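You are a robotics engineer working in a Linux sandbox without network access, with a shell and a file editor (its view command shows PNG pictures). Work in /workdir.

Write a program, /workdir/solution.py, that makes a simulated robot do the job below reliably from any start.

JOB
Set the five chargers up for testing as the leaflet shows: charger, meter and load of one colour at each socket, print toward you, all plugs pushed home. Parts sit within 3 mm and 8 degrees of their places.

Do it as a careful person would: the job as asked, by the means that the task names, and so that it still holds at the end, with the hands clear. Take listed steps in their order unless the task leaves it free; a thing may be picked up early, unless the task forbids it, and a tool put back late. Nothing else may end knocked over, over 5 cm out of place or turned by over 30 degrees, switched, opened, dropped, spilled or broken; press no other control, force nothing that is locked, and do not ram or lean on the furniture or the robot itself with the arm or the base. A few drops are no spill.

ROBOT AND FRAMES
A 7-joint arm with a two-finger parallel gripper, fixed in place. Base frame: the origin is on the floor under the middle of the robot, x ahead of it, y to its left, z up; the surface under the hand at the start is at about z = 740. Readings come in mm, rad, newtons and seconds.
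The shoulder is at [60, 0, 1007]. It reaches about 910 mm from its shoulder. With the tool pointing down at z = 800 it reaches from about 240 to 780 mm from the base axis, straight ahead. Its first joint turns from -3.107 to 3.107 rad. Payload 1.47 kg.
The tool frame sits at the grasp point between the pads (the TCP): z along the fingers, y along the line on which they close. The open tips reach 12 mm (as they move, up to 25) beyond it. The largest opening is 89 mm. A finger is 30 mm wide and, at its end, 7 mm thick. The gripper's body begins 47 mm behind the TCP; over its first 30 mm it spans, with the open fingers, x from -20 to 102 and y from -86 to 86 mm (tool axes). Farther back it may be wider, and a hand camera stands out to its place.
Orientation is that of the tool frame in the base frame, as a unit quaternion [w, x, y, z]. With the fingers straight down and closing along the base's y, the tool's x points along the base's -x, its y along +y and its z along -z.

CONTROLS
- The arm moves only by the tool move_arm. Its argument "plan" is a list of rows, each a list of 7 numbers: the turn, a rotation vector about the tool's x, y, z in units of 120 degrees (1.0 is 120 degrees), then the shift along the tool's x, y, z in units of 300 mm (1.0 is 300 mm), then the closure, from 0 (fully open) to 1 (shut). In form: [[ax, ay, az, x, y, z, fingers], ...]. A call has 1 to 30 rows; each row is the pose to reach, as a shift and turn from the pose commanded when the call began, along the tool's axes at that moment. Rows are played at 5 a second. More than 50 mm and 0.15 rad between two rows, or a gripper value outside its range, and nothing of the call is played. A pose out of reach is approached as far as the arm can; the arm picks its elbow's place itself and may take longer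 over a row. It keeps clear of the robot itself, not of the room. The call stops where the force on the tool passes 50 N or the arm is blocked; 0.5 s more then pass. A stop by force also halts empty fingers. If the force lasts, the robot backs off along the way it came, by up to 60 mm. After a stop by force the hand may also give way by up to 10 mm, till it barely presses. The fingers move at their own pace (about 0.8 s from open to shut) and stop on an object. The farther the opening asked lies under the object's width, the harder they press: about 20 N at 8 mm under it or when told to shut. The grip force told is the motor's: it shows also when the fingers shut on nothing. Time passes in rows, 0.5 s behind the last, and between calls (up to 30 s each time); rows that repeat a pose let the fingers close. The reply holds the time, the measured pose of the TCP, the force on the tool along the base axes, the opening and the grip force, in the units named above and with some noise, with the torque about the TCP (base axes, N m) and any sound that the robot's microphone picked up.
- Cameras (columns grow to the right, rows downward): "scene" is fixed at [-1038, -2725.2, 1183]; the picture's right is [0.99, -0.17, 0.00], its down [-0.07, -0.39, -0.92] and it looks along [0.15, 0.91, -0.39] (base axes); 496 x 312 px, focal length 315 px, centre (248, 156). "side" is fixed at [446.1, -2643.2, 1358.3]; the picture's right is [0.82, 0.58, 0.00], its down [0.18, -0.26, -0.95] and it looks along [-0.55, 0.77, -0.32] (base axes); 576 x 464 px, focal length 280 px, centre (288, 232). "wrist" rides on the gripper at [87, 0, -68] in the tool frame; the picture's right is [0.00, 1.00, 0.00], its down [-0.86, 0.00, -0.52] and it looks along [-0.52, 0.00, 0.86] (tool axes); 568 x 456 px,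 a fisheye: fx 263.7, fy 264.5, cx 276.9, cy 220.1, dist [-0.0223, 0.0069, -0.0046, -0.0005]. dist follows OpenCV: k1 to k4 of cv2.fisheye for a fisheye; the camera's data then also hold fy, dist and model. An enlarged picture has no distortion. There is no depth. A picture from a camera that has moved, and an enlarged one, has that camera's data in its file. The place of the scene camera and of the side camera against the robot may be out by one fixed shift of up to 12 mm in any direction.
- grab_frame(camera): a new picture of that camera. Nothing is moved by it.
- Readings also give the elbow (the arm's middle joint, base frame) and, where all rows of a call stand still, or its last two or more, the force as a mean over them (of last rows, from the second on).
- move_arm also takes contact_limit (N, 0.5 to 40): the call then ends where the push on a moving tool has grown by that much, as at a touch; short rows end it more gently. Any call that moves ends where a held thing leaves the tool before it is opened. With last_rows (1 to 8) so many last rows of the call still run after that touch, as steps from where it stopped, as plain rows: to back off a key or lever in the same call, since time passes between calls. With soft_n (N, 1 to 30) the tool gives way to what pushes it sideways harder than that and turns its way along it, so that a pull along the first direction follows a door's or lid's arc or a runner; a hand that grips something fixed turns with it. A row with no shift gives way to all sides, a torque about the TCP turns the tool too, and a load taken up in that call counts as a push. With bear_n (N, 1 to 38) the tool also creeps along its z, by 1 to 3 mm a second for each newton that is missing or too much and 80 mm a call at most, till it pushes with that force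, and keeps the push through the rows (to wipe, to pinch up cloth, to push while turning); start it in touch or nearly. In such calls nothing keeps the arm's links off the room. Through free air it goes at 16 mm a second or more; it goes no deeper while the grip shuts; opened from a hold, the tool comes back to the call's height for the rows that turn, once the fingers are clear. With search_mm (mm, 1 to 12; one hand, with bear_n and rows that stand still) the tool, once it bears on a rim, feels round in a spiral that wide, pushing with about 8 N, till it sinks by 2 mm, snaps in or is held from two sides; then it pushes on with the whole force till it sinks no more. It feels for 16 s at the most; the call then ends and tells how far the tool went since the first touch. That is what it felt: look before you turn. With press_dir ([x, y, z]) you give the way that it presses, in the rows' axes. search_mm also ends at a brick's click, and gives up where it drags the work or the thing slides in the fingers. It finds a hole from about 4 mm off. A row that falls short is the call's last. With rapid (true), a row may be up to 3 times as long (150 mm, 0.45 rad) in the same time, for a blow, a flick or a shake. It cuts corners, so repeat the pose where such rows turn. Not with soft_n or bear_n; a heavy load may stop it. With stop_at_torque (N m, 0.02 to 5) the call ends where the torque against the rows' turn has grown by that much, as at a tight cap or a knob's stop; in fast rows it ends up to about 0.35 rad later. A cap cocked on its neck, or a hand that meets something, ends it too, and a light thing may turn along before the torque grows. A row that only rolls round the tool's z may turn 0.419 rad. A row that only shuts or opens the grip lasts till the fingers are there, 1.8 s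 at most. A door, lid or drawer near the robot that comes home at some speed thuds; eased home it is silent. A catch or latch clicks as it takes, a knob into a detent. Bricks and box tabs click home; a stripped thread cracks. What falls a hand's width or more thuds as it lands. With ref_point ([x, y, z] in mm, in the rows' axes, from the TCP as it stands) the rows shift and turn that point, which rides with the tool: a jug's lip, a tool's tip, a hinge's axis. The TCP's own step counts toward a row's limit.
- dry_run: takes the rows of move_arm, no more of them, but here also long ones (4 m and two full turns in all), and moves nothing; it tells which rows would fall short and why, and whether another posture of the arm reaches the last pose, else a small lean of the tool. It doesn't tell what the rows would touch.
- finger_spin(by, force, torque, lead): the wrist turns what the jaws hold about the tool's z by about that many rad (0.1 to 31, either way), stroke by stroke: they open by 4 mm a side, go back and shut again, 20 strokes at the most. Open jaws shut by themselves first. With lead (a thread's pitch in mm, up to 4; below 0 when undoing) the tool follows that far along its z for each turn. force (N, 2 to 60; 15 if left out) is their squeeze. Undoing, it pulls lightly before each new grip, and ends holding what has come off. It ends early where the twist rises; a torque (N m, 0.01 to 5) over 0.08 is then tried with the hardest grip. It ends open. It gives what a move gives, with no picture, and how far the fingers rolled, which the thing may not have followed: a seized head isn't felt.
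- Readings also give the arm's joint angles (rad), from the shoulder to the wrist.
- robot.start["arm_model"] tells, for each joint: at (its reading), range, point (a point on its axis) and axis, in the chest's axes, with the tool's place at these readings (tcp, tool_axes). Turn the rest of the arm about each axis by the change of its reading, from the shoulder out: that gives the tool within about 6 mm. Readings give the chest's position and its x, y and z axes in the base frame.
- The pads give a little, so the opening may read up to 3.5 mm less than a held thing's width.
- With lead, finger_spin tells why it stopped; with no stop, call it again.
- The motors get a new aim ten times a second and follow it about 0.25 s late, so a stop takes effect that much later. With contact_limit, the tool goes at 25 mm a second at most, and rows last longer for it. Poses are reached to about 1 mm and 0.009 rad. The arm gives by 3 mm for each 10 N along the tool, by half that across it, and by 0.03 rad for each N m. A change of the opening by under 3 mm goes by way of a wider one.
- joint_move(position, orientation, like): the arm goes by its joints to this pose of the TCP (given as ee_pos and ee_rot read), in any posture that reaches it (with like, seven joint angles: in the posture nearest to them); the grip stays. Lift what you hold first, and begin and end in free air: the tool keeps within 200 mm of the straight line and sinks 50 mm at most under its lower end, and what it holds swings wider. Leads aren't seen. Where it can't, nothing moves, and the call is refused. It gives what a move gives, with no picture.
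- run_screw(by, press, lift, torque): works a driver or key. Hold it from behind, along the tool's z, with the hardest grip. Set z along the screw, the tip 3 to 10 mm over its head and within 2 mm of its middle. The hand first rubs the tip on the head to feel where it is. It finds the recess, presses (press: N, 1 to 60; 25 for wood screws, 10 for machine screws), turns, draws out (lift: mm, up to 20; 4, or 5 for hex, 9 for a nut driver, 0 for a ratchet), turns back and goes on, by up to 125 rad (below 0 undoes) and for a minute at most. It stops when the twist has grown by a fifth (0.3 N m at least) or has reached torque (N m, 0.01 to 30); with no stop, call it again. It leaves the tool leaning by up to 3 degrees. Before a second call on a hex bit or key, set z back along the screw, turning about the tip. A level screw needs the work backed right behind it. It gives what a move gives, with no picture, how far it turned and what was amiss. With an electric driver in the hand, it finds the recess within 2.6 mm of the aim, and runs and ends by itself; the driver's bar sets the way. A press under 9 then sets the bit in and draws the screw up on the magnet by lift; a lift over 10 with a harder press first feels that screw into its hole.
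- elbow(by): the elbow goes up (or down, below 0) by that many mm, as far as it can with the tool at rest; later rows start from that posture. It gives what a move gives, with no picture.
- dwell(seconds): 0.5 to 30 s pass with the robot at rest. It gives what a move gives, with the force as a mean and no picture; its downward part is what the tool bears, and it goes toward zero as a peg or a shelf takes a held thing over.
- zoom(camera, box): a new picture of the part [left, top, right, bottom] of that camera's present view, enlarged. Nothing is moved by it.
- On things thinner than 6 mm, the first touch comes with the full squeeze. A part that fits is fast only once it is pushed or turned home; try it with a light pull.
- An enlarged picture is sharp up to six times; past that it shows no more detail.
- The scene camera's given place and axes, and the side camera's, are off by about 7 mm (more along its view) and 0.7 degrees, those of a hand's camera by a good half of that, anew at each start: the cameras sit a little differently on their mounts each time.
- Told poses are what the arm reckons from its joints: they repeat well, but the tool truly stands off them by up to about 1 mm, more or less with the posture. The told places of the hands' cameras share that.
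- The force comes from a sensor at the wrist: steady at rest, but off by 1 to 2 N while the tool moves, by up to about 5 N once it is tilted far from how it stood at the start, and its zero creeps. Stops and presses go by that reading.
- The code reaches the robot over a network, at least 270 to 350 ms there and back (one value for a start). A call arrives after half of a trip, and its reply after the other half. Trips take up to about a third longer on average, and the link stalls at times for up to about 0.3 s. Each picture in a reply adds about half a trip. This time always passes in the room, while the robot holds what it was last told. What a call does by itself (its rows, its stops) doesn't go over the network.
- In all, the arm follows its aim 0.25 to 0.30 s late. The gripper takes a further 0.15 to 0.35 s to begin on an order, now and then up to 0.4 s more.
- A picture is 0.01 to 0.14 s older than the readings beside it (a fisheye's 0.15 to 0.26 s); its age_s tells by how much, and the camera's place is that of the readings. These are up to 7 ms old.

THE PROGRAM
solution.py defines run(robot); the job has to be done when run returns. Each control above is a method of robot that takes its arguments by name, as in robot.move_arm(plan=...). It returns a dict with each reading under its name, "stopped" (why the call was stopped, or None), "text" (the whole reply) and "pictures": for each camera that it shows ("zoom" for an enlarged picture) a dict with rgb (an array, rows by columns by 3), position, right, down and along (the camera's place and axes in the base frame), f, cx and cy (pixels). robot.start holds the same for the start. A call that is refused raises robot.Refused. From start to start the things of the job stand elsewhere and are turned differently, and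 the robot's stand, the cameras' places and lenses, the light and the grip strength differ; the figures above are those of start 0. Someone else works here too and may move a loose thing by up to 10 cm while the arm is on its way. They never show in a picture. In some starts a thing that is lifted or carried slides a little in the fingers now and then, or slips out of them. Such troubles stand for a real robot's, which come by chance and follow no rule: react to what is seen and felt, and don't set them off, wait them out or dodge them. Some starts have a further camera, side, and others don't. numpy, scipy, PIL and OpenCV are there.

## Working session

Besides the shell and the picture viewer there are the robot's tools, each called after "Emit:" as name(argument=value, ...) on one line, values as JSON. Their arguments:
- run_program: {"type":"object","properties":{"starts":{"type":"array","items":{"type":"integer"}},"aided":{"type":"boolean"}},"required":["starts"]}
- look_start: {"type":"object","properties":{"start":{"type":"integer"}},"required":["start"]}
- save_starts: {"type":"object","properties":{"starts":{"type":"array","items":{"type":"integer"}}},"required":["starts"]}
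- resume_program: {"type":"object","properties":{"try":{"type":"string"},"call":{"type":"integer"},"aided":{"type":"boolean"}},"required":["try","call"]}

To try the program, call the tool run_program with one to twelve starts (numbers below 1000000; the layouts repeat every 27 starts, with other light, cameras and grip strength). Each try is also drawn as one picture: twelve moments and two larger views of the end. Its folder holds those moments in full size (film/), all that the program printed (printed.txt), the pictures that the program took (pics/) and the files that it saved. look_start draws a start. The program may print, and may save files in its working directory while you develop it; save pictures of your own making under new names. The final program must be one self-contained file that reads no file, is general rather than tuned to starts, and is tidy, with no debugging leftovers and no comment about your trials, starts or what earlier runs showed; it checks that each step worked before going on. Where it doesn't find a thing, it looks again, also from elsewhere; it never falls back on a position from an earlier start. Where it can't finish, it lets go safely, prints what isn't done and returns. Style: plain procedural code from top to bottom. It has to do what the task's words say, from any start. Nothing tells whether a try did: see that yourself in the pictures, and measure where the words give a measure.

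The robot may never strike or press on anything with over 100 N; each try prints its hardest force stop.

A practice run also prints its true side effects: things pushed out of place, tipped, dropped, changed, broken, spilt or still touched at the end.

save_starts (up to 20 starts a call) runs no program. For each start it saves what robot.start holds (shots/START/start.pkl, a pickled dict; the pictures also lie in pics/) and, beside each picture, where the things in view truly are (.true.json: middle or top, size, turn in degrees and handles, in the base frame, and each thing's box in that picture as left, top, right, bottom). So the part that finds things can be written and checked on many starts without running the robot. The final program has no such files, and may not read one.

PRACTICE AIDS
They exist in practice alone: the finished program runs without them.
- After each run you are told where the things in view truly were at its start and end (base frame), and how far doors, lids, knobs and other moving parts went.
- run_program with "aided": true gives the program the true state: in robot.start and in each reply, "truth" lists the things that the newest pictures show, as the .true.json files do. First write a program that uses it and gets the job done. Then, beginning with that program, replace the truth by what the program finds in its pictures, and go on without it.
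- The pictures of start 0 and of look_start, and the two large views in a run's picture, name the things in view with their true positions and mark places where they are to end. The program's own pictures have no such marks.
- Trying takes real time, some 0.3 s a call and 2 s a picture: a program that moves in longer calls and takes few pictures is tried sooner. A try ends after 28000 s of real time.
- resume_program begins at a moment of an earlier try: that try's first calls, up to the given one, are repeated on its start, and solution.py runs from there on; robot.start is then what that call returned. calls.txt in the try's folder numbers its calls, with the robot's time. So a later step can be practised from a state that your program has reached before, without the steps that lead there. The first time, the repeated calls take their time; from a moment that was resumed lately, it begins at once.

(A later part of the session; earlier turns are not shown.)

```bash
cd /workdir && grep -n "white charger" -A9 runs/039_start108/log.txt | cut -c1-170 | head -60; grep "inspected white" runs/039_start108/log.txt
```

```text
15:found white charger 0.83 3 ([49.0, 251.0, 20.0], 'z', [-0.59, -0.81, 0.0], 'print', [-0.0, 0.0, 1.0])
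16-found white meter 0.86 3 ([-150.0, 65.0, 47.0], 'z', [-0.0, 0.0, 1.0], 'print', [-1.0, 0.02, -0.0])
17-found white load 0.82 3 ([-192.0, -278.0, 37.0], 'z', [-0.0, -0.0, 1.0], 'print', [-0.01, -1.0, -0.0])
18-396 yellow charger -> goal cost 2.4 36.0 50.0 [62, 30]
19-  second look 0.96 126 0.4 0.3 ink 1.0
20-  gripped 36.0 20 [-0.9 -0.6 -0.6]
21-  in hand 0.97 [-0.31  0.24  0.2 ] [-0.1 -0.  -0. ]
22-  lowered [ 0.5 -0.6  9.7] [-0.1 -0.8 -5.4] idle [-0.8 -0.5 -1.4]
23-  pushed 0 [ 0.5 -0.1  5.6] 1.0
24-  in hand 0.96 [-0.36 -0.28  0.01] [-0.5  0.  -0. ]
--
28:484 white charger -> holder cost 3.5 36.0 50.0 [40, 50]
29-  second look 0.93 112 0.2 0.5 ink 1.0
30-  gripped 36.0 20 [-0.4 -0.4 -0.6]
31-  in hand 0.96 [-0.02  1.12 -0.5 ] [-0. -0. -0.]
32-  lowered [0.4 1.4 0.1] [-1.  -1.7  1.8] idle [-0.9 -0.5 -1.2]
33:537 white charger -> goal cost 0.0 36.0 50.0 [0, 0]
34-  second look 0.83 110 0.6 0.8 ink 0.8
35-  gripped 36.0 20 [-0.6 -0.9 -0.5]
36-  in hand 0.97 [-0.    0.93 -0.09] [1.8 0.  0. ]
37-  lowered [-0.3 -0.2 10.2] [ 0.4 -0.7 -3.5] idle [-0.8 -1.3 -0.6]
38-  pushed 0 [-0.3 -0.1  4.6] 0.3
39-  in hand 0.94 [0.01 0.31 0.06] [ 0.4 -0.  -0. ]
40-  pressed 4.0 0 [1.6 0.2 4.4] [-0.9 -1.3  0.2]
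41-  pressed 18.0 0 [1.8 0.4 0.8] [-2.  -1.4 13.4]
42-604 green charger -> flat cost 2.3 36.0 50.0 [0, 0]
--
93:inspected white charger 2 0.86 274 [-0.4  0.6  1.2] 0.5 ink 2.0
94-1125 red meter -> goal cost 0.0 24.0 38.0 [0, 0]
95-  second look 0.98 91 0.2 0.3 ink 0.9
96-  gripped 23.9 20 [-0.8 -0.9  0.1]
97-  in hand 0.88 [ 0.26 -0.64 -0.49] [ 0.9 -0.  -0. ]
98-  lowered [0.5 0.  3.4] [-1.  -1.  -0.1] idle [-0.8 -1.1 -0.2]
99-  pushed 1 [ 0.4  0.8 -0.2] 0.4
100-1175 green meter -> goal cost 0.0 24.0 38.0 [0, 0]
101-  second look 0.95 91 0.2 0.4 ink 0.9
102-  gripped 23.9 19 [-1.  -1.3  0.3]
--
132:inspected white charger 2 0.78 218 [-0.5  0.5  0.8] 0.6 ink 2.0
133-inspected red meter 2 0.83 316 [0.3 0.2 0.1] 1.3 ink 2.0
134-inspected green meter 2 0.89 316 [ 0.2  0.5 -0.2] 0.2 ink 2.0
135-inspected blue meter 2 0.91 316 [0.1 0.2 0.2] 1.2 ink 2.0
136-inspected yellow meter 2 0.91 316 [-0.1  0.4 -0. ] 0.9 ink 2.0
137-inspected white meter 2 0.85 316 [-0.2  0.3  1.4] 0.7 ink 2.0
138-1410 red load -> goal cost 0.1 28.0 42.0 [0, 0]
139-  second look 0.93 192 0.2 0.3 ink 0.8
140-  gripped 27.9 20 [-0.8 -0.8  0.1]
141-  in hand 0.89 [ 0.11 -0.63 -0.58] [ 0.1 -0.  -0. ]
--
180:inspected white charger 2 0.83 218 [-0.5  0.6  0.9] 0.6 ink 2.0
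181-inspected red meter 2 0.87 240 [0.2 0.3 0.3] 1.6 ink 2.0
182-inspected green meter 2 0.85 246 [ 0.2 -0.1  0.4] 0.4 ink 2.0
183-inspected blue meter 2 0.88 239 [-0.   0.3  0.3] 1.1 ink 2.0
184-inspected yellow meter 2 0.85 246 [-0.1  0.4  0.2] 0.9 ink 2.0
185-inspected white meter 2 0.72 228 [-0.1  0.4  1.1] 0.6 ink 2.0
186-inspected red load 2 0.78 396 [0.3 0.2 0.6] 0.2 ink 2.0
187-inspected green load 2 0.82 396 [ 0.2 -0.4  0.3] 0.8 ink 2.0
188-inspected blue load 2 0.75 396 [-0.2  0.4  0.5] 0.9 ink 2.0
189-inspected yellow load 2 0.84 396 [-0.2  0.   0.4] 0.3 ink 2.0
inspected white charger 2 0.86 274 [-0.4  0.6  1.2] 0.5 ink 2.0
inspected white charger 2 0.78 218 [-0.5  0.5  0.8] 0.6 ink 2.0
inspected white meter 2 0.85 316 [-0.2  0.3  1.4] 0.7 ink 2.0
inspected white charger 2 0.83 218 [-0.5  0.6  0.9] 0.6 ink 2.0
inspected white meter 2 0.72 228 [-0.1  0.4  1.1] 0.6 ink 2.0
inspected white load 2 0.77 396 [ 0.2 -0.1  1.5] 0.7 ink 2.0
```

```bash
cd /workdir && sed -n '18,140p' runs/039_start120/log.txt | cut -c1-170
```

```text
nothing at [-212.  130.   10.] None
refused [ 0.44 -0.57 -0.44  2.81  2.68 -0.73  0.66] [ 0.77 -0.8  -0.73  2.85 -0.73  1.17 -0.67]
refused [-0.67 -0.81  0.07  2.58  0.11  1.46  0.52] [-1.15 -0.83  0.33  2.49  0.39  1.57  0.9 ]
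led [-0.85 -0.78  0.13  2.51  0.26  1.5   1.07]
strayed [-0.85 -0.78  0.13  2.51  0.26  1.5   1.07] [-1.15 -0.83  0.33  2.49  0.39  1.57  0.9 ]
nothing at [-212.   45.   11.] None
nothing at [-213.  -12.   11.] None
found blue load 0.86 3 ([-206.0, -373.0, 37.0], 'z', [-0.01, -0.0, 1.0], 'print', [0.36, 0.93, 0.01])
577 red charger -> goal cost 0.9 36.0 50.0 [49, 10]
  second look 0.98 112 0.3 0.6 ink 1.0
  gripped 36.0 28 [ 0.7 -0.3  0.4]
  in hand 0.88 [ 0.6  -0.25 -0.46] [-0.1  0.  -0. ]
  lowered [0.3 0.2 9.4] [ 1.9 -0.5 -5.2] idle [ 0.6 -0.3 -0.2]
  pushed 0 [0.6 0.8 5. ] 1.5
  in hand 0.94 [ 0.65  0.38 -0.1 ] [ 0.2  0.  -0. ]
  pressed 4.0 0 [ 1.4 -0.5  4.5] [ 0.5 -0.3  0.3]
  pressed 18.0 0 [ 3.  -0.9  0.9] [-1.5 -0.1 13.5]
PRINT Setback: the red charger did not go home.
  strip [-0.1  0.1] -0.17 0.49
found red charger 0.8 3 ([0.0, -0.0, 74.0], 'z', [-0.01, -0.01, 1.0], 'print', [-1.0, 0.01, -0.01])
  pressed 4.0 1 [-0.2 -0.3  0.6] [ 0.5 -0.2  1.1]
712 green charger -> flat cost 2.0 36.0 50.0 [1, 0]
  second look 0.8 112 0.4 0.8 ink 1.0
  gripped 36.0 28 [ 0.3 -0.2  1. ]
refused [-1.37 -0.53  1.22  2.45 -2.52 -0.99 -0.2 ] [-0.59 -0.13  0.63  2.18 -1.26 -0.03 -0.25]
refused [-0.82 -0.25  0.81  2.25 -1.73 -0.33 -0.19] [-0.59 -0.13  0.63  2.18 -1.26 -0.03 -0.25]
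led [-1.52 -0.46  1.33  1.97 -1.78 -0.41  0.53]
strayed [-1.52 -0.46  1.33  1.97 -1.78 -0.41  0.53] [-0.59 -0.13  0.63  2.18 -1.26 -0.03 -0.25]
refused [-1.52 -0.46  1.33  1.97 -1.78 -0.41  0.53] [ 0.19  0.29  0.04  1.91 -0.01  0.94 -0.29]
refused [-1.52 -0.46  1.33  1.97 -1.78 -0.41  0.53] [-1.09 -0.27  1.01  1.96 -1.34 -0.07  0.33]
led [-1.59 -0.6   1.21  1.77 -1.7  -0.44  0.98]
strayed [-1.59 -0.6   1.21  1.77 -1.7  -0.44  0.98] [-1.09 -0.27  1.01  1.96 -1.34 -0.07  0.33]
refused [-1.59 -0.6   1.21  1.77 -1.7  -0.44  0.98] [ 0.19  0.29  0.04  1.91 -0.01  0.94 -0.29]
refused [-1.59 -0.6   1.21  1.77 -1.7  -0.44  0.98] [-1.14 -0.37  0.92  1.8  -1.28 -0.09  0.67]
led [-1.6  -0.64  1.03  1.61 -1.66 -0.42  1.36]
strayed [-1.6  -0.64  1.03  1.61 -1.66 -0.42  1.36] [-1.14 -0.37  0.92  1.8  -1.28 -0.09  0.67]
refused [-1.6  -0.64  1.03  1.61 -1.66 -0.42  1.36] [ 0.19  0.29  0.04  1.91 -0.01  0.94 -0.29]
refused [-1.6  -0.64  1.03  1.61 -1.66 -0.42  1.36] [-1.15 -0.4   0.79  1.69 -1.25 -0.08  0.95]
led [-1.77 -0.67  0.92  1.41 -1.7  -0.48  1.83]
strayed [-1.77 -0.67  0.92  1.41 -1.7  -0.48  1.83] [-1.15 -0.4   0.79  1.69 -1.25 -0.08  0.95]
refused [-1.77 -0.67  0.92  1.41 -1.7  -0.48  1.83] [ 0.19  0.29  0.04  1.91 -0.01  0.94 -0.29]
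refused [-1.77 -0.67  0.92  1.41 -1.7  -0.48  1.83] [-1.37 -0.48  0.74  1.51 -1.36 -0.2   1.4 ]
led [-1.67 -0.6   0.79  1.42 -1.49 -0.37  1.76]
strayed [-1.67 -0.6   0.79  1.42 -1.49 -0.37  1.76] [-1.37 -0.48  0.74  1.51 -1.36 -0.2   1.4 ]
PRINT Setback: the green charger could not be brought to a place.
refused [-2.01 -0.6   0.87  1.03 -1.77 -0.54  2.28] [-1.39 -0.42  0.71  1.58 -0.91  0.34  2.46]
  strip [-0.25 -0.15] -0.1 0.49
  in hand 0.77 [ 0.37  0.52 -0.48] [-0.5 -0.   0. ]
823 green charger -> goal cost 2.3 36.0 50.0 [30, 60]
  second look 0.85 110 0.1 0.2 ink 0.7
  gripped 36.0 27 [ 0.9 -0.5  0.1]
  in hand 0.82 [ 0.44  0.18 -0.09] [0. 0. 0.]
  lowered [-0.2 -0.   4.3] [0.5 0.1 0.3] idle [ 0.8  0.  -0.4]
  pushed 0 [0.3 1.7 0.3] 0.7
  in hand 0.8 [0.43 0.07 0.11] [ 0.1 -0.   0. ]
  pressed 4.0 0 [ 6.4 -2.2 18. ] [0.5 0.1 0.9]
  pressed 18.0 0 [ 7.9 -4.1 17.7] [-2.6  1.2 18.3]
  pressed 27.0 0 [ 7.7 -3.6 17.1] [-0.2  0.8 26.6]
  pressed 32.0 0 [ 7.9 -3.7 16.4] [ 0.2  1.3 33.1]
  pressed 38.0 0 [ 7.8 -3.8 15.8] [ 1.6  1.6 38.3]
PRINT Setback: the green charger did not go home.
  strip [-0.35 -0.4 ] -0.27 0.43
found green charger 0.73 3 ([-1.0, -64.0, 72.0], 'z', [-0.0, 0.0, 1.0], 'print', [-1.0, 0.08, -0.0])
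  pressed 4.0 0 [ 2.  -0.4  4.7] [ 0.5 -0.3  0.3]
  pressed 18.0 0 [ 4.5 -0.7  3.5] [-1.8  1.9 17.1]
  pressed 27.0 0 [ 4.6 -0.5  3.1] [-1.4  1.3 26. ]
  pressed 32.0 0 [ 4.5 -0.5  2.4] [-0.6 -0.1 31.5]
  pressed 38.0 0 [ 4.2 -0.5  2. ] [ 0.4  0.3 37.6]
PRINT Setback: the green charger did not go home.
  strip [-0.35 -0.15] -0.1 0.41
nothing at [-95.  46.  51.] None
nothing at [-83.   6.  70.] (np.float64(0.5762197424117071), 'green', 'charger')
found green charger 0.82 3 ([-68.0, 63.0, 30.0], 'z', [-0.85, -0.12, -0.52], 'print', [-0.51, -0.07, 0.85])
1081 blue charger -> holder cost 4.0 36.0 50.0 [30, 60]
  second look 0.96 110 0.2 0.3 ink 0.7
  gripped 36.0 28 [ 0.8 -0.1  0.2]
  in hand 0.95 [-0.49 -0.3   0.22] [-0.4 -0.  -0. ]
  lowered [ 0.6 -0.2  0.1] [ 0.6 -0.6  1.7] idle [ 0.7 -0.2  0. ]
1134 blue charger -> goal cost 0.0 36.0 50.0 [0, 0]
  second look 0.93 110 0.5 0.5 ink 0.7
  gripped 36.0 28 [ 0.5 -1.1  0. ]
  in hand 0.87 [-0.11 -0.19 -0.11] [ 0.9 -0.   0. ]
  lowered [0.  1.1 9.9] [ 2.6 -0.6 -3.8] idle [ 0.4 -0.3  0.1]
  pushed 0 [0.4 1.5 4.7] 0.9
  in hand 0.86 [-0.12 -0.02 -0.12] [ 0.5 -0.   0. ]
  pressed 4.0 0 [ 1.2 -0.2  4.4] [ 0.6 -0.6  0.1]
  pressed 18.0 1 [ 2.9 -0.5 -0.6] [-3.3 -0.8 17.6]
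1210 white charger -> flat cost 1.9 36.0 50.0 [0, 0]
  second look 0.91 124 0.4 0.8 ink 1.0
  gripped 36.0 28 [ 0.9 -0.6  0.7]
  in hand 0.87 [ 0.29 -0.25  0.09] [0.1 0.  0. ]
1279 white charger -> holder cost 2.7 36.0 50.0 [30, 60]
  second look 0.93 110 0.3 0.2 ink 0.7
  gripped 36.0 28 [ 1.2 -0.4  0. ]
  in hand 0.93 [-0.33 -0.17  0.53] [-0.5 -0.   0. ]
  lowered [-0.1  0.2  0.1] [0.9 0.3 2.3] idle [ 1.  -0.3 -0.3]
1329 white charger -> goal cost 0.0 36.0 50.0 [0, 0]
  second look 0.93 110 0.6 0.3 ink 0.7
  gripped 36.0 27 [ 0.7 -0.5  0.3]
  in hand 0.89 [-0.1   0.   -0.11] [ 0.9 -0.   0. ]
  lowered [-0.1  0.9  9.8] [ 2.8  0.5 -3.5] idle [ 1.   0.  -0.3]
  pushed 0 [0.1 0.8 4.7] 0.2
  in hand 0.92 [-0.15  0.06 -0.03] [0.4 0.  0. ]
  pressed 4.0 0 [ 1.7 -0.1  4.4] [0.4 0.1 0.7]
  pressed 18.0 0 [3.6 0.1 3. ] [-2.   0.  18.3]
  pressed 27.0 1 [ 3.2  0.3 -0.7] [-2.2 -0.9 28. ]
1404 green charger -> flat cost 2.2 36.0 50.0 [31, 0]
  second look 0.97 85 0.2 0.2 ink 1.0
  gripped 36.0 27 [0.5 0.3 0. ]
refused [ 1.05 -0.5  -0.99  2.53  2.29 -0.46  0.55] [ 0.66 -0.11 -0.52  2.23  1.15  0.24 -0.13]
refused [ 0.95 -0.38 -0.85  2.43  1.88 -0.24  0.35] [ 0.79 -0.24 -0.68  2.33  1.53  0.01  0.09]
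led [ 0.87 -0.25 -0.74  2.33  1.53 -0.02  0.08]
  in hand 0.94 [ 0.34  0.61 -0.21] [ 1.1  0.  -0. ]
1479 green charger -> goal cost 2.2 36.0 50.0 [40, 50]
  second look 0.81 108 0.1 0.2 ink 0.3
  gripped 36.0 28 [ 1.  -0.4  0.6]
  in hand 0.92 [0.39 0.48 0.36] [0.4 0.  0. ]
  lowered [-0.3  0.8  9.4] [ 3.5 -0.5 -3.9] idle [0.8 0.3 0.4]
  pushed 0 [0.6 0.7 5. ] 0.7
  in hand 0.96 [0.4  0.23 0.27] [0.2 0.  0. ]
  pressed 4.0 0 [ 1.4 -1.2  4.1] [0.6 0.1 0.8]
  pressed 18.0 1 [ 3.6 -1.8 -0.2] [-1.8  1.1 17. ]
1554 yellow charger -> flat cost 4.5 46.0 60.0 [0, 0]
```

```bash
cd /workdir && grep -n "REFUSED" runs/039_start120/trace.txt | cut -c1-330; grep -n "green charger" runs/039_start120/trace.txt | head; grep -c "snap" runs/039_*/trace.txt
```

```text
264:   REFUSED joint_move {'like': [0.77, -0.8, -0.73, 2.85, -0.73, 1.17, -0.67]} it found no way there; nothing moved
279:   REFUSED joint_move {'like': [-1.15, -0.83, 0.33, 2.49, 0.39, 1.57, 0.9]} it found no way there; nothing moved
448:   REFUSED joint_move {'like': [-0.59, -0.13, 0.63, 2.18, -1.26, -0.03, -0.25]} it found no way there; nothing moved
452:   REFUSED joint_move {'like': [-0.59, -0.13, 0.63, 2.18, -1.26, -0.03, -0.25]} it found no way there; nothing moved
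457:   REFUSED joint_move {'like': [0.19, 0.29, 0.04, 1.91, -0.01, 0.94, -0.29]} it found no way there; nothing moved
459:   REFUSED joint_move {'like': [-1.09, -0.27, 1.01, 1.96, -1.34, -0.07, 0.33]} it found no way there; nothing moved
464:   REFUSED joint_move {'like': [0.19, 0.29, 0.04, 1.91, -0.01, 0.94, -0.29]} it found no way there; nothing moved
466:   REFUSED joint_move {'like': [-1.14, -0.37, 0.92, 1.8, -1.28, -0.09, 0.67]} it found no way there; nothing moved
471:   REFUSED joint_move {'like': [0.19, 0.29, 0.04, 1.91, -0.01, 0.94, -0.29]} it found no way there; nothing moved
473:   REFUSED joint_move {'like': [-1.15, -0.4, 0.79, 1.69, -1.25, -0.08, 0.95]} it found no way there; nothing moved
478:   REFUSED joint_move {'like': [0.19, 0.29, 0.04, 1.91, -0.01, 0.94, -0.29]} it found no way there; nothing moved
480:   REFUSED joint_move {'like': [-1.37, -0.48, 0.74, 1.51, -1.36, -0.2, 1.4]} it found no way there; nothing moved
487:   REFUSED joint_move {'like': [-1.39, -0.42, 0.71, 1.58, -0.91, 0.34, 2.46]} it found no way there; nothing moved
836:   REFUSED joint_move {'like': [0.66, -0.11, -0.52, 2.23, 1.15, 0.24, -0.13]} it found no way there; nothing moved
839:   REFUSED joint_move {'like': [0.79, -0.24, -0.68, 2.33, 1.53, 0.01, 0.09]} it found no way there; nothing moved
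91:# found green charger 0.79 3 ([-190.0, 166.0, 19.0], 'z', [-0.93, 0.36, 0.01], 'print', [0.0, -0.01, 1.0])
433:# 712 green charger -> flat cost 2.0 36.0 50.0 [1, 0]
485:# PRINT Setback: the green charger could not be brought to a place.
504:# 823 green charger -> goal cost 2.3 36.0 50.0 [30, 60]
553:# PRINT Setback: the green charger did not go home.
580:# found green charger 0.73 3 ([-1.0, -64.0, 72.0], 'z', [-0.0, 0.0, 1.0], 'print', [-1.0, 0.08, -0.0])
597:# PRINT Setback: the green charger did not go home.
661:# found green charger 0.82 3 ([-68.0, 63.0, 30.0], 'z', [-0.85, -0.12, -0.52], 'print', [-0.51, -0.07, 0.85])
822:# 1404 green charger -> flat cost 2.2 36.0 50.0 [31, 0]
853:# 1479 green charger -> goal cost 2.2 36.0 50.0 [40, 50]
runs/039_start108/trace.txt:14
runs/039_start114/trace.txt:15
runs/039_start116/trace.txt:15
runs/039_start120/trace.txt:16
runs/039_start129/trace.txt:15
runs/039_start130/trace.txt:15
runs/039_start138/trace.txt:15
runs/039_start148/trace.txt:15
```

```bash
cd /workdir && sed -n '1,200p' runs/039_start130/log.txt | cut -c1-150 | grep -v "gripped\|in hand\|lowered\|pushed\|pressed\|inspected"
```

```text
calibration 0.14 10 [-0.6 -1.6 -5.3] 740.3644651648821
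leaflet 0.58 [186.  69.   0.] -0.24
found green charger 0.85 3 ([-188.0, 156.0, 26.0], 'z', [0.06, -1.0, -0.01], 'print', [-1.0, -0.06, -0.0])
found red meter 0.93 3 ([-150.0, -130.0, 47.0], 'z', [-0.0, 0.0, 1.0], 'print', [-1.0, 0.02, -0.0])
found red charger 0.94 3 ([0.0, 219.0, 20.0], 'z', [0.29, -0.96, 0.0], 'print', [-0.01, -0.0, 1.0])
found blue meter 0.84 3 ([-150.0, -64.0, 47.0], 'z', [-0.0, 0.0, 1.0], 'print', [-1.0, 0.02, -0.0])
found green meter 0.82 3 ([-150.0, 102.0, 45.0], 'z', [-0.01, -0.87, 0.49], 'print', [-1.0, 0.01, -0.01])
found blue charger 0.83 3 ([-0.0, 476.0, 12.0], 'z', [0.15, 0.99, 0.0], 'print', [-0.01, 0.0, -1.0])
found yellow meter 0.86 3 ([-150.0, 0.0, 47.0], 'z', [-0.0, -0.0, 1.0], 'print', [-1.0, 0.02, -0.0])
found green load 0.81 3 ([8.0, -445.0, 15.0], 'z', [0.63, -0.78, -0.04], 'print', [-0.78, -0.63, -0.0])
found blue load 0.85 3 ([-196.0, -368.0, 37.0], 'z', [-0.01, 0.01, 1.0], 'print', [-0.98, -0.22, -0.01])
found red load 0.92 3 ([27.0, -341.0, 37.0], 'z', [-0.0, -0.0, 1.0], 'print', [0.99, -0.13, 0.0])
found yellow charger 0.94 3 ([-221.0, 432.0, 12.0], 'z', [-0.72, -0.7, -0.0], 'print', [0.0, 0.0, -1.0])
found yellow load 0.87 3 ([-102.0, -185.0, 37.0], 'z', [-0.0, -0.0, 1.0], 'print', [-0.7, -0.72, -0.0])
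found white charger 0.84 3 ([92.0, 329.0, 20.0], 'z', [0.76, -0.65, -0.0], 'print', [-0.0, -0.01, 1.0])
found white meter 0.94 3 ([-150.0, 62.0, 48.0], 'z', [0.0, -0.13, 0.99], 'print', [-1.0, -0.03, 0.0])
found white load 0.79 3 ([-163.0, -272.0, 37.0], 'z', [-0.01, -0.01, 1.0], 'print', [0.48, 0.88, 0.01])
375 red charger -> holder cost 3.4 36.0 50.0 [40, 50]
  second look 0.96 88 0.3 0.4 ink 1.0
422 red charger -> goal cost 0.0 36.0 50.0 [0, 0]
  second look 0.98 110 0.4 0.6 ink 0.6
strayed [ 1.2  -0.02 -0.04  2.23  0.    0.94  0.38] [ 0.84 -0.03  0.31  2.24  0.02  0.94  0.36]
495 yellow charger -> holder cost 3.3 36.0 50.0 [40, 50]
  second look 0.96 88 0.3 0.3 ink 1.0
refused [ 0.15  0.15  1.28  2.42 -1.96  0.03  1.77] [ 0.23 -0.26  1.28  2.49 -1.38  0.34 -1.09]
550 yellow charger -> goal cost 0.0 36.0 50.0 [0, 0]
  second look 0.98 110 0.1 0.3 ink 0.8
623 green charger -> flat cost 2.7 24.0 38.0 [10, 10]
  second look 0.95 119 0.3 0.0 ink 0.0
694 green charger -> goal cost 2.1 24.0 38.0 [50, 40]
  second look 0.91 77 0.5 0.7 ink 0.0
768 blue charger -> flat cost 2.1 36.0 50.0 [0, 0]
  second look 0.96 124 0.2 0.5 ink 1.0
822 blue charger -> holder cost 2.7 36.0 50.0 [30, 60]
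  second look 0.04 110 0.0 0.0 ink 0.3
PRINT Setback: the blue charger is not where it was.
  strip [0.15 0.2 ] -0.1 0.62
found blue charger 0.86 3 ([68.0, 275.0, 20.0], 'z', [0.53, -0.85, -0.0], 'print', [0.0, 0.0, -1.0])
876 blue charger -> holder cost 3.2 36.0 50.0 [30, 60]
  second look 0.98 110 0.2 0.1 ink 0.7
923 blue charger -> goal cost 0.1 36.0 50.0 [0, 0]
  second look 0.98 110 0.3 0.4 ink 0.8
1000 white charger -> flat cost 1.8 36.0 50.0 [0, 0]
  second look 0.98 122 0.2 0.6 ink 1.0
1053 white charger -> goal cost 2.2 36.0 50.0 [30, 60]
  second look 0.97 110 0.1 0.1 ink 0.6
  strip [-0.1  0.2] -0.1 0.57
1176 red meter -> goal cost 0.0 24.0 38.0 [0, 0]
strayed [ 0.03  0.03  0.3   2.18 -0.01  0.93 -0.44] [ 0.43  0.03 -0.1   2.19  0.    0.92 -0.44]
strayed [ 0.03  0.03  0.3   2.18 -0.01  0.93 -0.43] [ 0.43  0.03 -0.1   2.19  0.    0.92 -0.44]
strayed [ 0.03  0.03  0.3   2.18 -0.01  0.93 -0.43] [ 0.43  0.03 -0.1   2.19  0.    0.92 -0.44]
strayed [ 0.03  0.03  0.3   2.18 -0.01  0.93 -0.43] [ 0.43  0.03 -0.1   2.19  0.    0.92 -0.44]
strayed [ 0.03  0.03  0.3   2.18 -0.01  0.93 -0.43] [ 0.43  0.03 -0.1   2.19  0.    0.92 -0.44]
PRINT Setback: there is no clear way to the red meter.
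  strip [-0.1  0.1] -0.1 0.56
1200 blue meter -> goal cost 0.0 24.0 38.0 [0, 0]
  second look 0.99 91 0.1 0.4 ink 0.8
1249 yellow meter -> goal cost 0.0 24.0 38.0 [0, 0]
  second look 0.99 91 0.3 0.4 ink 0.8
1295 red meter -> goal cost 0.0 24.0 38.0 [0, 0]
  second look 0.99 91 0.3 0.5 ink 0.8
1342 green meter -> goal cost 1.4 14.0 28.0 [31, 30]
  second look 1.0 5 0.0 0.2 ink 0.0
PRINT Setback: the green meter is not where it was.
  strip [-0.1   0.45] -0.1 0.56
found green meter 0.88 3 ([-149.0, 104.0, 42.0], 'z', [-0.0, -0.94, 0.34], 'print', [-1.0, 0.0, -0.0])
1391 white meter -> goal cost 0.6 14.0 28.0 [8, 0]
  second look 0.6 75 0.2 0.3 ink 0.0
1446 green meter -> goal cost 1.3 14.0 28.0 [40, 30]
  second look 0.19 42 0.1 0.4 ink 0.0
PRINT Setback: the green meter is not where it was.
  strip [-0.35  0.45] -0.1 0.55
found green meter 0.91 3 ([-149.0, 103.0, 34.0], 'z', [0.01, -1.0, -0.0], 'print', [-1.0, -0.01, -0.0])
1498 green meter -> holder cost 3.0 14.0 28.0 [50, 40]
  second look 0.96 67 0.2 0.3 ink 0.0
refused [ 0.3   0.14  0.13  2.24  0.83  1.27 -2.41] [-1.01  0.1   1.61  2.32  0.68  1.09  0.98]
1555 green meter -> goal cost 0.2 24.0 38.0 [0, 0]
  second look 0.94 91 0.2 0.4 ink 0.8
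  strip [-0.35  0.2 ] -0.1 0.57
1662 red load -> goal cost 0.1 28.0 42.0 [10, 10]
  second look 0.97 189 0.3 0.3 ink 0.8
1730 blue load -> goal cost 0.1 28.0 42.0 [0, 0]
  second look 0.93 191 0.4 0.7 ink 0.7
1784 yellow load -> goal cost 0.1 28.0 42.0 [0, 0]
  second look 0.98 191 0.1 0.4 ink 0.7
1851 white load -> goal cost 0.1 28.0 42.0 [1, 0]
  second look 0.95 191 0.1 0.3 ink 0.7
```

```bash
cd /workdir && cat > t39.py <<'E'
import re,glob,ast,numpy as np
rows=[]
for f in sorted(glob.glob('runs/03[1-9]_*/trace.txt')):
    cur=None; lines=open(f).read().split('\n')
    for i,l in enumerate(lines):
        m=re.match(r"\d+ \S+ joint_move \{'like': (\[.*?\])\} \[.*?\] \[.*?\] (\[.*?\])",l)
        if m:
            like,q=ast.literal_eval(m.group(1)),ast.literal_eval(m.group(2))
            if cur is not None: rows.append((0,*cur,*like,*q))
            cur=q
        m=re.match(r"# refused \[(.*?)\] \[(.*?)\]",l)
        if m:
            a,b=[np.array(x.split(),float) for x in m.groups()]; rows.append((1,*a,*b,*b))
        m=re.match(r"# led \[(.*?)\]",l)
        if m: cur=list(map(float,m.group(1).split()))
r=np.array(rows); ref=r[:,0]>0; a,b,q=r[:,1:8],r[:,8:15],r[:,15:22]
print(len(r),ref.sum())
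def st(n,m): print(n,m.sum(),ref[m].sum())
st('cross q6',a[:,5]*b[:,5]<0)
st('cross up',(a[:,5]<0)&(b[:,5]>0)); st('cross down',(a[:,5]>0)&(b[:,5]<0))
st('both neg',(a[:,5]<0)&(b[:,5]<0)); st('both pos',(a[:,5]>0)&(b[:,5]>0))
for lo,hi in ((-2,-.6),(-.6,-.3),(-.3,-.1),(-.1,.1),(.1,.3),(.3,.6),(.6,2)): st(f'target {lo} {hi}',(b[:,5]>lo)&(b[:,5]<=hi))
for lo,hi in ((-2,-.6),(-.6,-.3),(-.3,-.1),(-.1,.1),(.1,.3),(.3,.6),(.6,2)): st(f'start {lo} {hi}',(a[:,5]>lo)&(a[:,5]<=hi))
np.set_printoptions(precision=2,suppress=True,linewidth=200)
for x in r[(a[:,5]<0.1)|(b[:,5]<0.1)]: print(int(x[0]),x[1:8],x[8:15],np.abs(x[8:15]-x[15:]).max().round(2))
E
timeout 200 python3 t39.py | head -120
```

```text
6305 67
cross q6 250 25
cross up 131 20
cross down 119 5
both neg 90 7
both pos 5963 35
target -2 -0.6 99 0
target -0.6 -0.3 50 1
target -0.3 -0.1 32 5
target -0.1 0.1 69 9
target 0.1 0.3 238 15
target 0.3 0.6 706 15
target 0.6 2 5095 21
start -2 -0.6 105 7
start -0.6 -0.3 64 16
start -0.3 -0.1 29 4
start -0.1 0.1 61 2
start 0.1 0.3 220 1
start 0.3 0.6 693 7
start 0.6 2 5117 30
0 [-0.48 -0.03  0.11  2.08 -1.38  0.29  0.61] [-0.33 -0.54  0.51  2.77 -2.66 -0.73 -0.67] 0.02
0 [-0.32 -0.55  0.49  2.77 -2.66 -0.73 -0.68] [ 0.96 -0.58 -0.17  2.85 -0.33  0.96 -1.02] 0.01
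0 [-0.01 -0.58  0.16  2.85  0.33  0.95  1.02] [ 0.6  -0.08  0.17  2.56  2.51 -0.7   0.56] 0.02
0 [ 0.58 -0.08  0.19  2.56  2.52 -0.69  0.55] [ 0.4  -0.26  0.05  2.62 -0.23  0.84 -1.17] 0.03
0 [-0.79 -0.59  0.67  2.84  1.02  0.88 -0.03] [ 0.03 -0.3   0.56  2.62  2.78 -0.73  0.29] 0.03
0 [ 0.06 -0.3   0.55  2.62  2.77 -0.74  0.31] [ 0.21 -0.47  0.12  2.71 -0.15  0.96 -1.21] 0.02
0 [ 0.17 -0.13  0.01  2.5   1.36  0.12  0.91] [ 1.27 -0.1   0.01  2.59  2.5  -0.7   0.6 ] 0.09
0 [ 1.18 -0.1   0.1   2.59  2.5  -0.7   0.59] [ 0.88 -0.29  0.06  2.64 -0.22  0.84 -1.17] 0.04
0 [-0.53 -0.27  0.19  2.54  1.43  0.1   0.78] [-0.52 -0.25  0.64  2.54  2.77 -0.73  0.25] 0.07
0 [-0.45 -0.24  0.58  2.55  2.74 -0.74  0.29] [-0.21 -0.39  0.1   2.63 -0.18  0.96 -1.21] 0.03
0 [ 0.16  0.07 -0.14  2.34  0.63  0.57  0.37] [ 0.44 -0.37 -0.46  2.57  2.86 -0.74  0.36] 0.03
0 [ 0.46 -0.38 -0.46  2.57  2.84 -0.74  0.39] [ 0.17 -0.45 -0.06  2.69 -0.25  0.97 -1.13] 0.02
0 [ 0.73 -0.21 -0.3   2.44  1.36  0.13  1.18] [ 1.11 -0.39 -0.28  2.66  2.73 -0.72  1.52] 0.01
0 [ 1.11 -0.38 -0.28  2.67  2.73 -0.72  1.51] [ 1.21 -0.27 -0.35  2.74  2.63 -0.54  1.67] 0.04
0 [ 1.17 -0.26 -0.32  2.74  2.65 -0.54  1.64] [ 0.98 -0.33 -0.21  2.61  2.78 -0.71  1.4 ] 0.03
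1 [ 0.95 -0.33 -0.19  2.62  2.8  -0.71  1.39] [ 0.28  0.29 -0.05  1.92  0.02  0.94 -0.83] 0.0
0 [ 1.82 -0.21 -0.44  2.44  1.16  0.25  2.34] [ 2.22 -0.15 -0.84  2.83  1.88 -0.63  2.36] 0.09
1 [ 2.03 -0.12 -0.78  2.76  1.9  -0.58  2.22] [ 1.72 -0.19 -0.47  2.39  1.14  0.27  2.22] 0.0
1 [ 2.96 -0.89 -1.28  2.08  1.93 -0.65  1.03] [ 1.18 -0.3  -0.84  2.45  1.49  0.26 -0.13] 0.0
1 [ 1.94 -1.09 -1.21  2.29  1.68 -0.59 -0.73] [ 0.63 -0.41 -1.21  2.5   1.85  0.25 -2.48] 0.0
1 [ 0.95 -1.14 -1.31  2.56  1.26 -0.46 -2.23] [ 0.92 -0.01 -1.61  2.54  2.02  0.65 -2.52] 0.0
0 [ 1.   -1.35 -1.46  2.61  0.99 -0.59 -2.2 ] [ 0.94 -1.11 -1.3   2.56  1.25 -0.43 -2.21] 0.09
0 [ 0.91 -1.05 -1.31  2.58  1.18 -0.38 -2.12] [ 0.6  -0.32 -1.15  2.5   1.65  0.22 -2.21] 0.05
0 [-0.85 -0.32 -0.19  2.82  1.88  0.87 -1.56] [ 0.11 -0.63 -0.47  2.75  2.01 -0.16 -0.75] 0.08
0 [ 0.11 -0.63 -0.46  2.77  1.95 -0.16 -0.67] [-0.1  -0.63 -0.09  2.78  2.44 -0.14 -0.94] 0.13
0 [-0.09 -0.64 -0.06  2.8   2.34 -0.14 -0.81] [-0.21 -0.67  0.3   2.8   2.63 -0.17 -0.83] 0.14
0 [-0.2  -0.68  0.32  2.82  2.52 -0.18 -0.69] [ 0.45 -0.4  -0.2   2.46  2.62 -0.59 -0.29] 0.03
0 [ 0.48 -0.41 -0.21  2.46  2.6  -0.6  -0.26] [-1.08 -0.52  0.54  2.59  0.52  0.64  2.67] 0.01
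0 [-1.12 -0.74  0.72  2.65  0.71  0.76  2.69] [-0.43 -0.25 -0.57  2.73 -1.89 -0.74 -0.63] 0.04
0 [-0.47 -0.24 -0.53  2.74 -1.89 -0.74 -0.64] [-0.45 -0.36  0.06  2.44 -2.6  -0.61  0.13] 0.05
0 [-0.5  -0.36  0.09  2.45 -2.57 -0.62  0.1 ] [-0.48 -0.43  0.32  2.46 -2.6  -0.59  0.36] 0.04
0 [-0.52 -0.44  0.34  2.46 -2.58 -0.6   0.34] [-0.1  -0.3   0.    1.85  0.    1.55  0.34] 0.03
0 [ 1.76  0.01 -0.37  2.29  1.41  0.18  0.43] [ 2.69  0.22 -1.3   2.57  2.34 -0.73  0.44] 0.07
0 [ 2.63  0.18 -1.23  2.59  2.29 -0.76  0.5 ] [ 2.14 -0.01 -0.74  2.29  1.38  0.16  0.49] 0.03
1 [ 0.39 -0.29  0.94  2.65 -1.13  0.16 -1.46] [-0.01 -0.18  0.85  2.22 -2.81 -0.18  2.94] 0.0
1 [ 0.31 -0.27  0.54  2.7  -0.26 -0.2   0.4 ] [-0.61  0.19  1.44  2.43 -2.47  0.25  2.36] 0.0
0 [-1.02 -0.37  1.86  2.72 -0.31 -0.6   0.58] [ 0.83  0.19  0.07  1.95 -0.01  1.01  0.9 ] 0.03
0 [-0.15 -0.51  0.72  2.71  1.94  0.25 -0.22] [ 0.23 -0.44  0.58  2.65  2.34 -0.02 -0.52] 0.04
0 [ 0.24 -0.44  0.56  2.65  2.37 -0.02 -0.56] [ 0.17 -0.49  0.83  2.6   2.57 -0.11 -0.56] 0.06
0 [ 0.16 -0.5   0.85  2.61  2.53 -0.1  -0.5 ] [ 0.4  -0.4   1.    2.74  1.67 -0.33  0.63] 0.02
0 [ 0.41 -0.39  0.99  2.74  1.65 -0.34  0.65] [-0.1  -0.3   0.21  2.6   1.38  0.73  2.82] 0.0
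0 [ 1.35 -0.75 -1.    2.86  2.82  0.33  1.78] [ 1.29 -0.51 -0.35  2.71  2.03 -0.08  2.59] 0.01
0 [ 1.29 -0.51 -0.35  2.71  2.03 -0.07  2.58] [ 0.98 -0.42  0.14  2.66  2.32 -0.03  2.55] 0.05
0 [ 1.01 -0.42  0.1   2.65  2.37 -0.04  2.5 ] [ 1.13 -0.3   0.    1.85  0.    1.55  2.5 ] 0.06
1 [-0.35  0.69  0.79  1.43 -1.23  0.71  0.23] [-1.35  0.32  1.82  2.19 -2.15 -0.1  -1.4 ] 0.0
0 [-1.32  0.26  1.87  2.07 -2.74 -0.16 -0.72] [-0.99  0.69  1.53  2.3  -2.51  0.25 -1.33] 0.01
0 [-0.99  0.68  1.53  2.3  -2.51  0.25 -1.32] [-1.58  0.49  2.01  2.39 -2.27 -0.02 -1.4 ] 0.02
0 [-1.57  0.49  2.01  2.38 -2.29 -0.02 -1.38] [-0.47  0.41  1.01  1.88 -1.13  0.72 -0.38] 0.05
0 [ 0.48 -0.34  0.34  2.63  1.81  0.25  2.91] [ 0.92 -0.26  0.12  2.53  2.22  0.02  2.59] 0.02
0 [ 0.9  -0.26  0.13  2.53  2.23  0.02  2.59] [ 0.93 -0.25  0.12  2.55 -0.17  0.27 -1.82] 0.04
0 [-1.23 -0.35  0.03  2.8   1.11  0.78 -0.81] [-0.6  -0.12  0.54  2.48  2.64 -0.74  0.36] 0.04
0 [-0.56 -0.12  0.5   2.48  2.62 -0.74  0.38] [-0.41 -0.28  0.1   2.56 -0.2   0.92 -1.21] 0.05
0 [-0.89 -0.53 -0.    2.84  0.56  0.7   0.33] [ 0.19 -0.29  0.02  2.69  1.53 -0.    0.44] 0.01
0 [ 0.18 -0.29  0.03  2.69  1.53  0.01  0.44] [ 1.26 -0.06  0.05  2.54  2.5  -0.7   0.56] 0.1
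0 [ 1.16 -0.06  0.15  2.54  2.5  -0.7   0.55] [ 0.96 -0.24  0.04  2.6  -0.24  0.84 -1.17] 0.04
0 [ 0.08 -0.48  0.38  2.85  0.85  0.72  0.1 ] [ 0.44 -0.45 -0.08  2.72  1.81 -0.01  0.29] 0.05
0 [ 0.42 -0.45 -0.07  2.73  1.76  0.    0.34] [ 0.8  -0.41 -0.54  2.6   2.77 -0.74  0.48] 0.04
0 [ 0.76 -0.39 -0.51  2.6   2.79 -0.73  0.45] [ 0.38 -0.46 -0.04  2.72 -0.24  0.95 -1.13] 0.01
0 [ 0.63 -0.1   0.04  2.53  0.66  0.55  0.32] [-0.84 -0.37  1.35  2.66  2.61 -0.73  0.25] 0.07
0 [-0.81 -0.34  1.34  2.67  2.56 -0.75  0.32] [-0.18 -0.41  0.08  2.61 -0.18  1.   -1.21] 0.02
0 [ 0.07 -0.13  0.13  2.55  0.67  0.58  0.31] [-0.29 -0.32  0.62  2.59  2.83 -0.74  0.21] 0.06
0 [-0.23 -0.3   0.58  2.59  2.8  -0.75  0.24] [ 0.   -0.46  0.11  2.68 -0.16  0.98 -1.21] 0.01
0 [ 0.22  0.26  0.03  1.9  -0.27  1.31  0.79] [-0.47 -0.25 -0.08  2.78 -1.89 -0.56  0.67] 0.03
0 [-0.44 -0.25 -0.11  2.78 -1.89 -0.55  0.67] [-0.66 -0.55  0.84  2.73  0.64  0.7   2.67] 0.02
0 [-1.12 -0.74  0.72  2.66  0.71  0.75  2.69] [-0.43 -0.25 -0.57  2.74 -1.89 -0.73 -0.63] 0.02
0 [-0.45 -0.25 -0.56  2.74 -1.89 -0.74 -0.64] [-0.06 -0.53 -0.72  2.85 -2.03 -0.44 -0.36] 0.03
0 [-0.08 -0.52 -0.71  2.85 -2.   -0.45 -0.39] [-0.49 -0.43  0.32  2.46 -2.6  -0.59  0.36] 0.01
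0 [-0.48 -0.43  0.31  2.47 -2.59 -0.59  0.35] [-0.11 -0.3   0.    1.85  0.    1.55  0.35] 0.01
0 [ 0.45 -0.34  0.36  2.64  1.81  0.27  2.91] [ 0.9  -0.26  0.13  2.54  2.22  0.03  2.59] 0.01
0 [ 0.9  -0.26  0.13  2.53  2.23  0.03  2.59] [ 0.93 -0.25  0.12  2.55 -0.16  0.27 -1.82] 0.05
0 [ 1.17 -0.63 -0.84  2.85  2.49  0.37  2.2 ] [ 1.48 -0.6  -0.6   2.71  1.89 -0.16  2.59] 0.08
0 [ 1.49 -0.6  -0.62  2.69  1.97 -0.17  2.5 ] [ 1.1  -0.45 -0.06  2.69  2.18 -0.04  2.59] 0.01
0 [ 1.1  -0.46 -0.06  2.69  2.19 -0.04  2.58] [ 1.06 -0.44 -0.01  2.71 -0.23  0.31 -1.79] 0.03
0 [ 0.49 -0.33  0.28  2.64  1.77  0.27  2.9 ] [ 0.97 -0.27  0.03  2.55  2.14  0.03  2.63] 0.03
0 [ 0.96 -0.27  0.04  2.55  2.17  0.04  2.61] [ 0.98 -0.26  0.04  2.56 -0.16  0.27 -1.86] 0.02
0 [ 0.92 -0.1   0.22  2.27 -0.43  0.76 -0.61] [ 0.2   0.19  0.02  2.47 -1.67 -0.65 -0.6 ] 0.05
0 [ 0.25  0.19 -0.03  2.47 -1.67 -0.67 -0.59] [ 0.06  0.09  0.18  2.36 -1.94 -0.69 -0.25] 0.01
0 [ 0.07  0.09  0.17  2.36 -1.94 -0.69 -0.25] [ 0.37  0.33  0.2   1.88 -0.93  0.42 -1.44] 0.02
0 [ 1.4   0.76 -0.04  1.32  0.45  0.84  0.66] [0.53 0.27 0.88 1.95 1.4  0.05 0.55] 0.04
0 [0.53 0.27 0.89 1.95 1.43 0.05 0.52] [-0.34 -0.22  1.79  2.58  2.34 -0.74  0.44] 0.02
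0 [-0.32 -0.22  1.77  2.59  2.35 -0.73  0.44] [ 0.65 -0.23  0.22  2.48 -0.17  0.93 -1.25] 0.01
0 [ 0.34 -0.4   0.78  2.45  0.55  0.62  2.67] [ 1.58 -0.67 -0.73  2.69  1.88 -0.23  2.52] 0.02
0 [ 1.58 -0.68 -0.74  2.69  1.89 -0.23  2.5 ] [ 1.17 -0.48 -0.17  2.7   2.12 -0.05  2.59] 0.02
0 [ 1.17 -0.47 -0.17  2.7   2.14 -0.04  2.57] [ 1.14 -0.27  0.02  2.41 -0.43  0.75 -2.06] 0.01
1 [ 0.62  0.61  0.12  1.54  0.71  1.15 -1.99] [ 0.35 -0.37  0.53  2.57 -1.79 -0.07 -1.17] 0.0
0 [ 0.59 -0.14  0.04  2.62  2.69  0.6   2.47] [ 1.52 -0.14 -0.59  2.4   2.03  0.03  2.63] 0.06
0 [ 1.46 -0.14 -0.53  2.4   2.03  0.04  2.63] [ 0.9  -0.3   0.    1.85  0.    1.55  2.63] 0.03
0 [-0.21 -0.54  0.78  2.72  1.93  0.29 -0.18] [ 0.22 -0.45  0.6   2.66  2.31 -0.02 -0.48] 0.06
0 [ 0.19 -0.46  0.63  2.67  2.27 -0.01 -0.42] [ 0.17 -0.5   0.84  2.61  2.55 -0.11 -0.52] 0.17
0 [ 0.16 -0.51  0.88  2.63  2.41 -0.1  -0.35] [ 0.42 -0.38  0.98  2.73  1.67 -0.35  0.63] 0.03
0 [ 0.43 -0.37  0.96  2.72  1.69 -0.36  0.6 ] [-0.11 -0.3   0.23  2.6   1.38  0.73  2.82] 0.03
0 [ 1.36 -0.76 -1.02  2.85  2.83  0.31  1.76] [ 1.28 -0.51 -0.34  2.71  2.04 -0.07  2.59] 0.01
0 [ 1.29 -0.51 -0.35  2.71  2.04 -0.08  2.59] [ 0.98 -0.42  0.15  2.66  2.33 -0.03  2.55] 0.06
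0 [ 0.97 -0.42  0.14  2.65  2.39 -0.03  2.49] [ 1.13 -0.3   0.    1.85  0.    1.55  2.49] 0.07
0 [ 1.25  0.   -0.84  2.39  1.12  0.7  -0.67] [ 0.85 -0.15 -0.79  2.44  1.95 -0.02 -0.11] 0.04
0 [ 0.89 -0.16 -0.82  2.43  1.96 -0.02 -0.13] [ 0.46 -0.31 -0.73  2.48  2.77 -0.74  0.44] 0.01
0 [ 0.45 -0.31 -0.73  2.48  2.77 -0.74  0.45] [-0.2  -0.34 -0.01  2.61 -0.23  0.94 -1.17] 0.01
0 [-1.31 -0.66  0.48  2.85  0.87  0.92  0.09] [-0.18 -0.25  0.46  2.6   2.7  -0.74  0.36] 0.02
0 [-0.16 -0.24  0.44  2.6   2.69 -0.74  0.38] [-0.1  -0.07  0.11  2.34 -0.17  1.25 -1.71] 0.09
0 [ 0.48 -0.46 -0.31  2.7   1.42  0.12  0.93] [ 1.48 -0.49 -0.59  2.73  2.64 -0.71  0.67] 0.04Traceback (most recent call last):
  File "/workdir/t39.py", line 25, in <module>
    for x in r[(a[:,5]<0.1)|(b[:,5]<0.1)]: print(int(x[0]),x[1:8],x[8:15],np.abs(x[8:15]-x[15:]).max().round(2))
                                           ~~~~~^^^^^^^^^^^^^^^^^^^^^^^^^^^^^^^^^^^^^^^^^^^^^^^^^^^^^^^^^^^^^^^^
BrokenPipeError: [Errno 32] Broken pipe
```

```bash
cd /workdir && sed -n '76,92p' runs/039_start120/trace.txt | cut -c1-200; ls runs/039_start120/pics | head -60 | tr '\n' ' '
```

```text
74 None zoom {'camera': 'wrist', 'box': [204, 148, 346, 289]} None None  None None  
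75 109.6 joint_move {'like': [0.43, -0.25, -0.1, 2.69, 0.6, 0.55, 0.33]} [406.3, 163.1, 870.4] [-0.201, 0.951, -0.236, 0.003] [0.461, -0.255, -0.134, 2.684, 0.592, 0.559, 0.332] [0.5, -0.1, -0.1] 88.7
76 110.9 dwell {'seconds': 0.5} [406.1, 163.4, 870.3] [-0.199, 0.95, -0.239, 0.004]  [0.1, -0.1, 0.1] 88.7  
77 None zoom {'camera': 'wrist', 'box': [203, 147, 345, 289]} None None  None None  
# found yellow charger 0.83 3 ([-102.0, 329.0, 20.0], 'z', [-0.47, 0.88, 0.0], 'print', [-0.01, -0.01, 1.0])
78 116.8 joint_move {'like': [0.06, -0.31, 0.54, 2.62, 2.78, -0.74, 0.29]} [293.0, 37.6, 889.5] [0.096, -0.273, 0.941, -0.175] [0.098, -0.307, 0.515, 2.627, 2.773, -0.742, 0.3] [0.5, 0.2, 0.2] 88.7  
79 118.2 dwell {'seconds': 0.5} [293.5, 37.6, 889.9] [0.096, -0.273, 0.941, -0.175]  [0.8, 0.3, 0.3] 88.7  
80 None zoom {'camera': 'wrist', 'box': [204, 147, 346, 289]} None None  None None  
81 122.7 joint_move {'like': [-0.24, -0.26, 0.85, 2.52, 2.85, -0.69, 2.82]} [322.9, 70.7, 890.7] [0.189, 0.826, 0.527, 0.07] [-0.251, -0.269, 0.853, 2.515, 2.855, -0.693, 2.815] [0.5, -0.1, -0.2] 88.7
82 124.0 dwell {'seconds': 0.5} [322.8, 70.7, 889.5] [0.189, 0.825, 0.528, 0.069]  [0.5, 0.1, -0.1] 88.7  
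83 None zoom {'camera': 'wrist', 'box': [204, 147, 346, 289]} None None  None None  
84 127.1 joint_move {'like': [-0.17, -0.19, 0.36, 2.45, 1.51, 0.28, 2.26]} [562.4, 87.6, 978.5] [0.336, 0.128, 0.899, 0.248] [-0.222, -0.194, 0.412, 2.447, 1.503, 0.286, 2.272] [0.6, -0.1, -0.3] 88.7 
85 129.8 joint_move {'like': [-0.09, -0.11, -0.13, 2.38, 0.16, 1.25, 1.71]} [374.5, -34.4, 889.5] [-0.07, -0.527, 0.825, 0.189] [-0.164, -0.112, -0.058, 2.375, 0.166, 1.253, 1.702] [0.5, 0.1, 0.2] 88.
86 131.1 dwell {'seconds': 0.5} [374.7, -34.1, 889.5] [-0.07, -0.527, 0.825, 0.189]  [0.6, 0.0, 0.0] 88.7  
87 None zoom {'camera': 'wrist', 'box': [204, 148, 346, 290]} None None  None None  
# found green charger 0.79 3 ([-190.0, 166.0, 19.0], 'z', [-0.93, 0.36, 0.01], 'print', [0.0, -0.01, 1.0])
88 135.8 joint_move {'like': [-1.26, -0.9, 0.73, 2.85, 0.72, 0.97, 2.59]} [311.6, -154.4, 901.3] [0.09, 0.271, 0.958, -0.025] [-1.244, -0.887, 0.714, 2.847, 0.705, 0.956, 2.608] [0.9, -0.2, 0.1] 88.7 
000_scene.json 000_scene.png 000_side.json 000_side.png 000_wrist.json 000_wrist.png 003_wrist.json 003_wrist.png 007_wrist.json 007_wrist.png 011_wrist.json 011_wrist.png 014_wrist.json 014_wrist.png 018_zoom.json 018_zoom.png 022_zoom.json 022_zoom.png 025_zoom.json 025_zoom.png 029_zoom.json 029_zoom.png 033_zoom.json 033_zoom.png 036_zoom.json 036_zoom.png 040_zoom.json 040_zoom.png 044_zoom.json 044_zoom.png 047_zoom.json 047_zoom.png 051_zoom.json 051_zoom.png 055_wrist.json 055_wrist.png 059_wrist.json 059_wrist.png 064_wrist.json 064_wrist.png 067_wrist.json 067_wrist.png 071_wrist.json 071_wrist.png 075_wrist.json 075_wrist.png 078_wrist.json 078_wrist.png 082_wrist.json 082_wrist.png 087_zoom.json 087_zoom.png 091_zoom.json 091_zoom.png 095_zoom.json 095_zoom.png 099_zoom.json 099_zoom.png 1005_zoom.json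 1005_zoom.png 
```

```bash
cd /workdir && cat > pics_of.py <<'E'
import sys,re,glob
def pics(run):
    """call number -> picture file"""
    fs=sorted(glob.glob(f'/workdir/runs/{run}/pics/*.png'),key=lambda f:int(f.split('/')[-1].split('_')[0]))
    fs=[f for f in fs if not f.split('/')[-1].startswith('000_')]
    zs=[f for f in fs if 'zoom' in f]; out={}; i=0
    for l in open(f'/workdir/runs/{run}/trace.txt'):
        m=re.match(r"(\d+) \S+ zoom ",l)
        if m and i<len(zs): out[int(m.group(1))]=zs[i]; i+=1
    return out
if __name__=='__main__':
    p=pics(sys.argv[1]); print(' '.join(p[int(n)] for n in sys.argv[2:]))
E
sed -n '433,445p;490,530p' runs/039_start120/trace.txt | grep "zoom\|#" | cut -c1-120
```

```text
# 712 green charger -> flat cost 2.0 36.0 50.0 [1, 0]
398 None zoom {'camera': 'wrist', 'box': [201, 143, 349, 292]} None None  None None  
#   second look 0.8 112 0.4 0.8 ink 1.0
#   gripped 36.0 28 [ 0.3 -0.2  1. ]
417 None zoom {'camera': 'wrist', 'box': [141, 48, 429, 337]} None None  None None  
#   strip [-0.25 -0.15] -0.1 0.49
421 None zoom {'camera': 'wrist', 'box': [183, 192, 365, 374]} None None  None None  
#   in hand 0.77 [ 0.37  0.52 -0.48] [-0.5 -0.   0. ]
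# 823 green charger -> goal cost 2.3 36.0 50.0 [30, 60]
431 None zoom {'camera': 'wrist', 'box': [202, 142, 346, 286]} None None  None None  
#   second look 0.85 110 0.1 0.2 ink 0.7
#   gripped 36.0 27 [ 0.9 -0.5  0.1]
442 None zoom {'camera': 'wrist', 'box': [186, 184, 362, 361]} None None  None None  
#   in hand 0.82 [ 0.44  0.18 -0.09] [0. 0. 0.]
#   lowered [-0.2 -0.   4.3] [0.5 0.1 0.3] idle [ 0.8  0.  -0.4]
```

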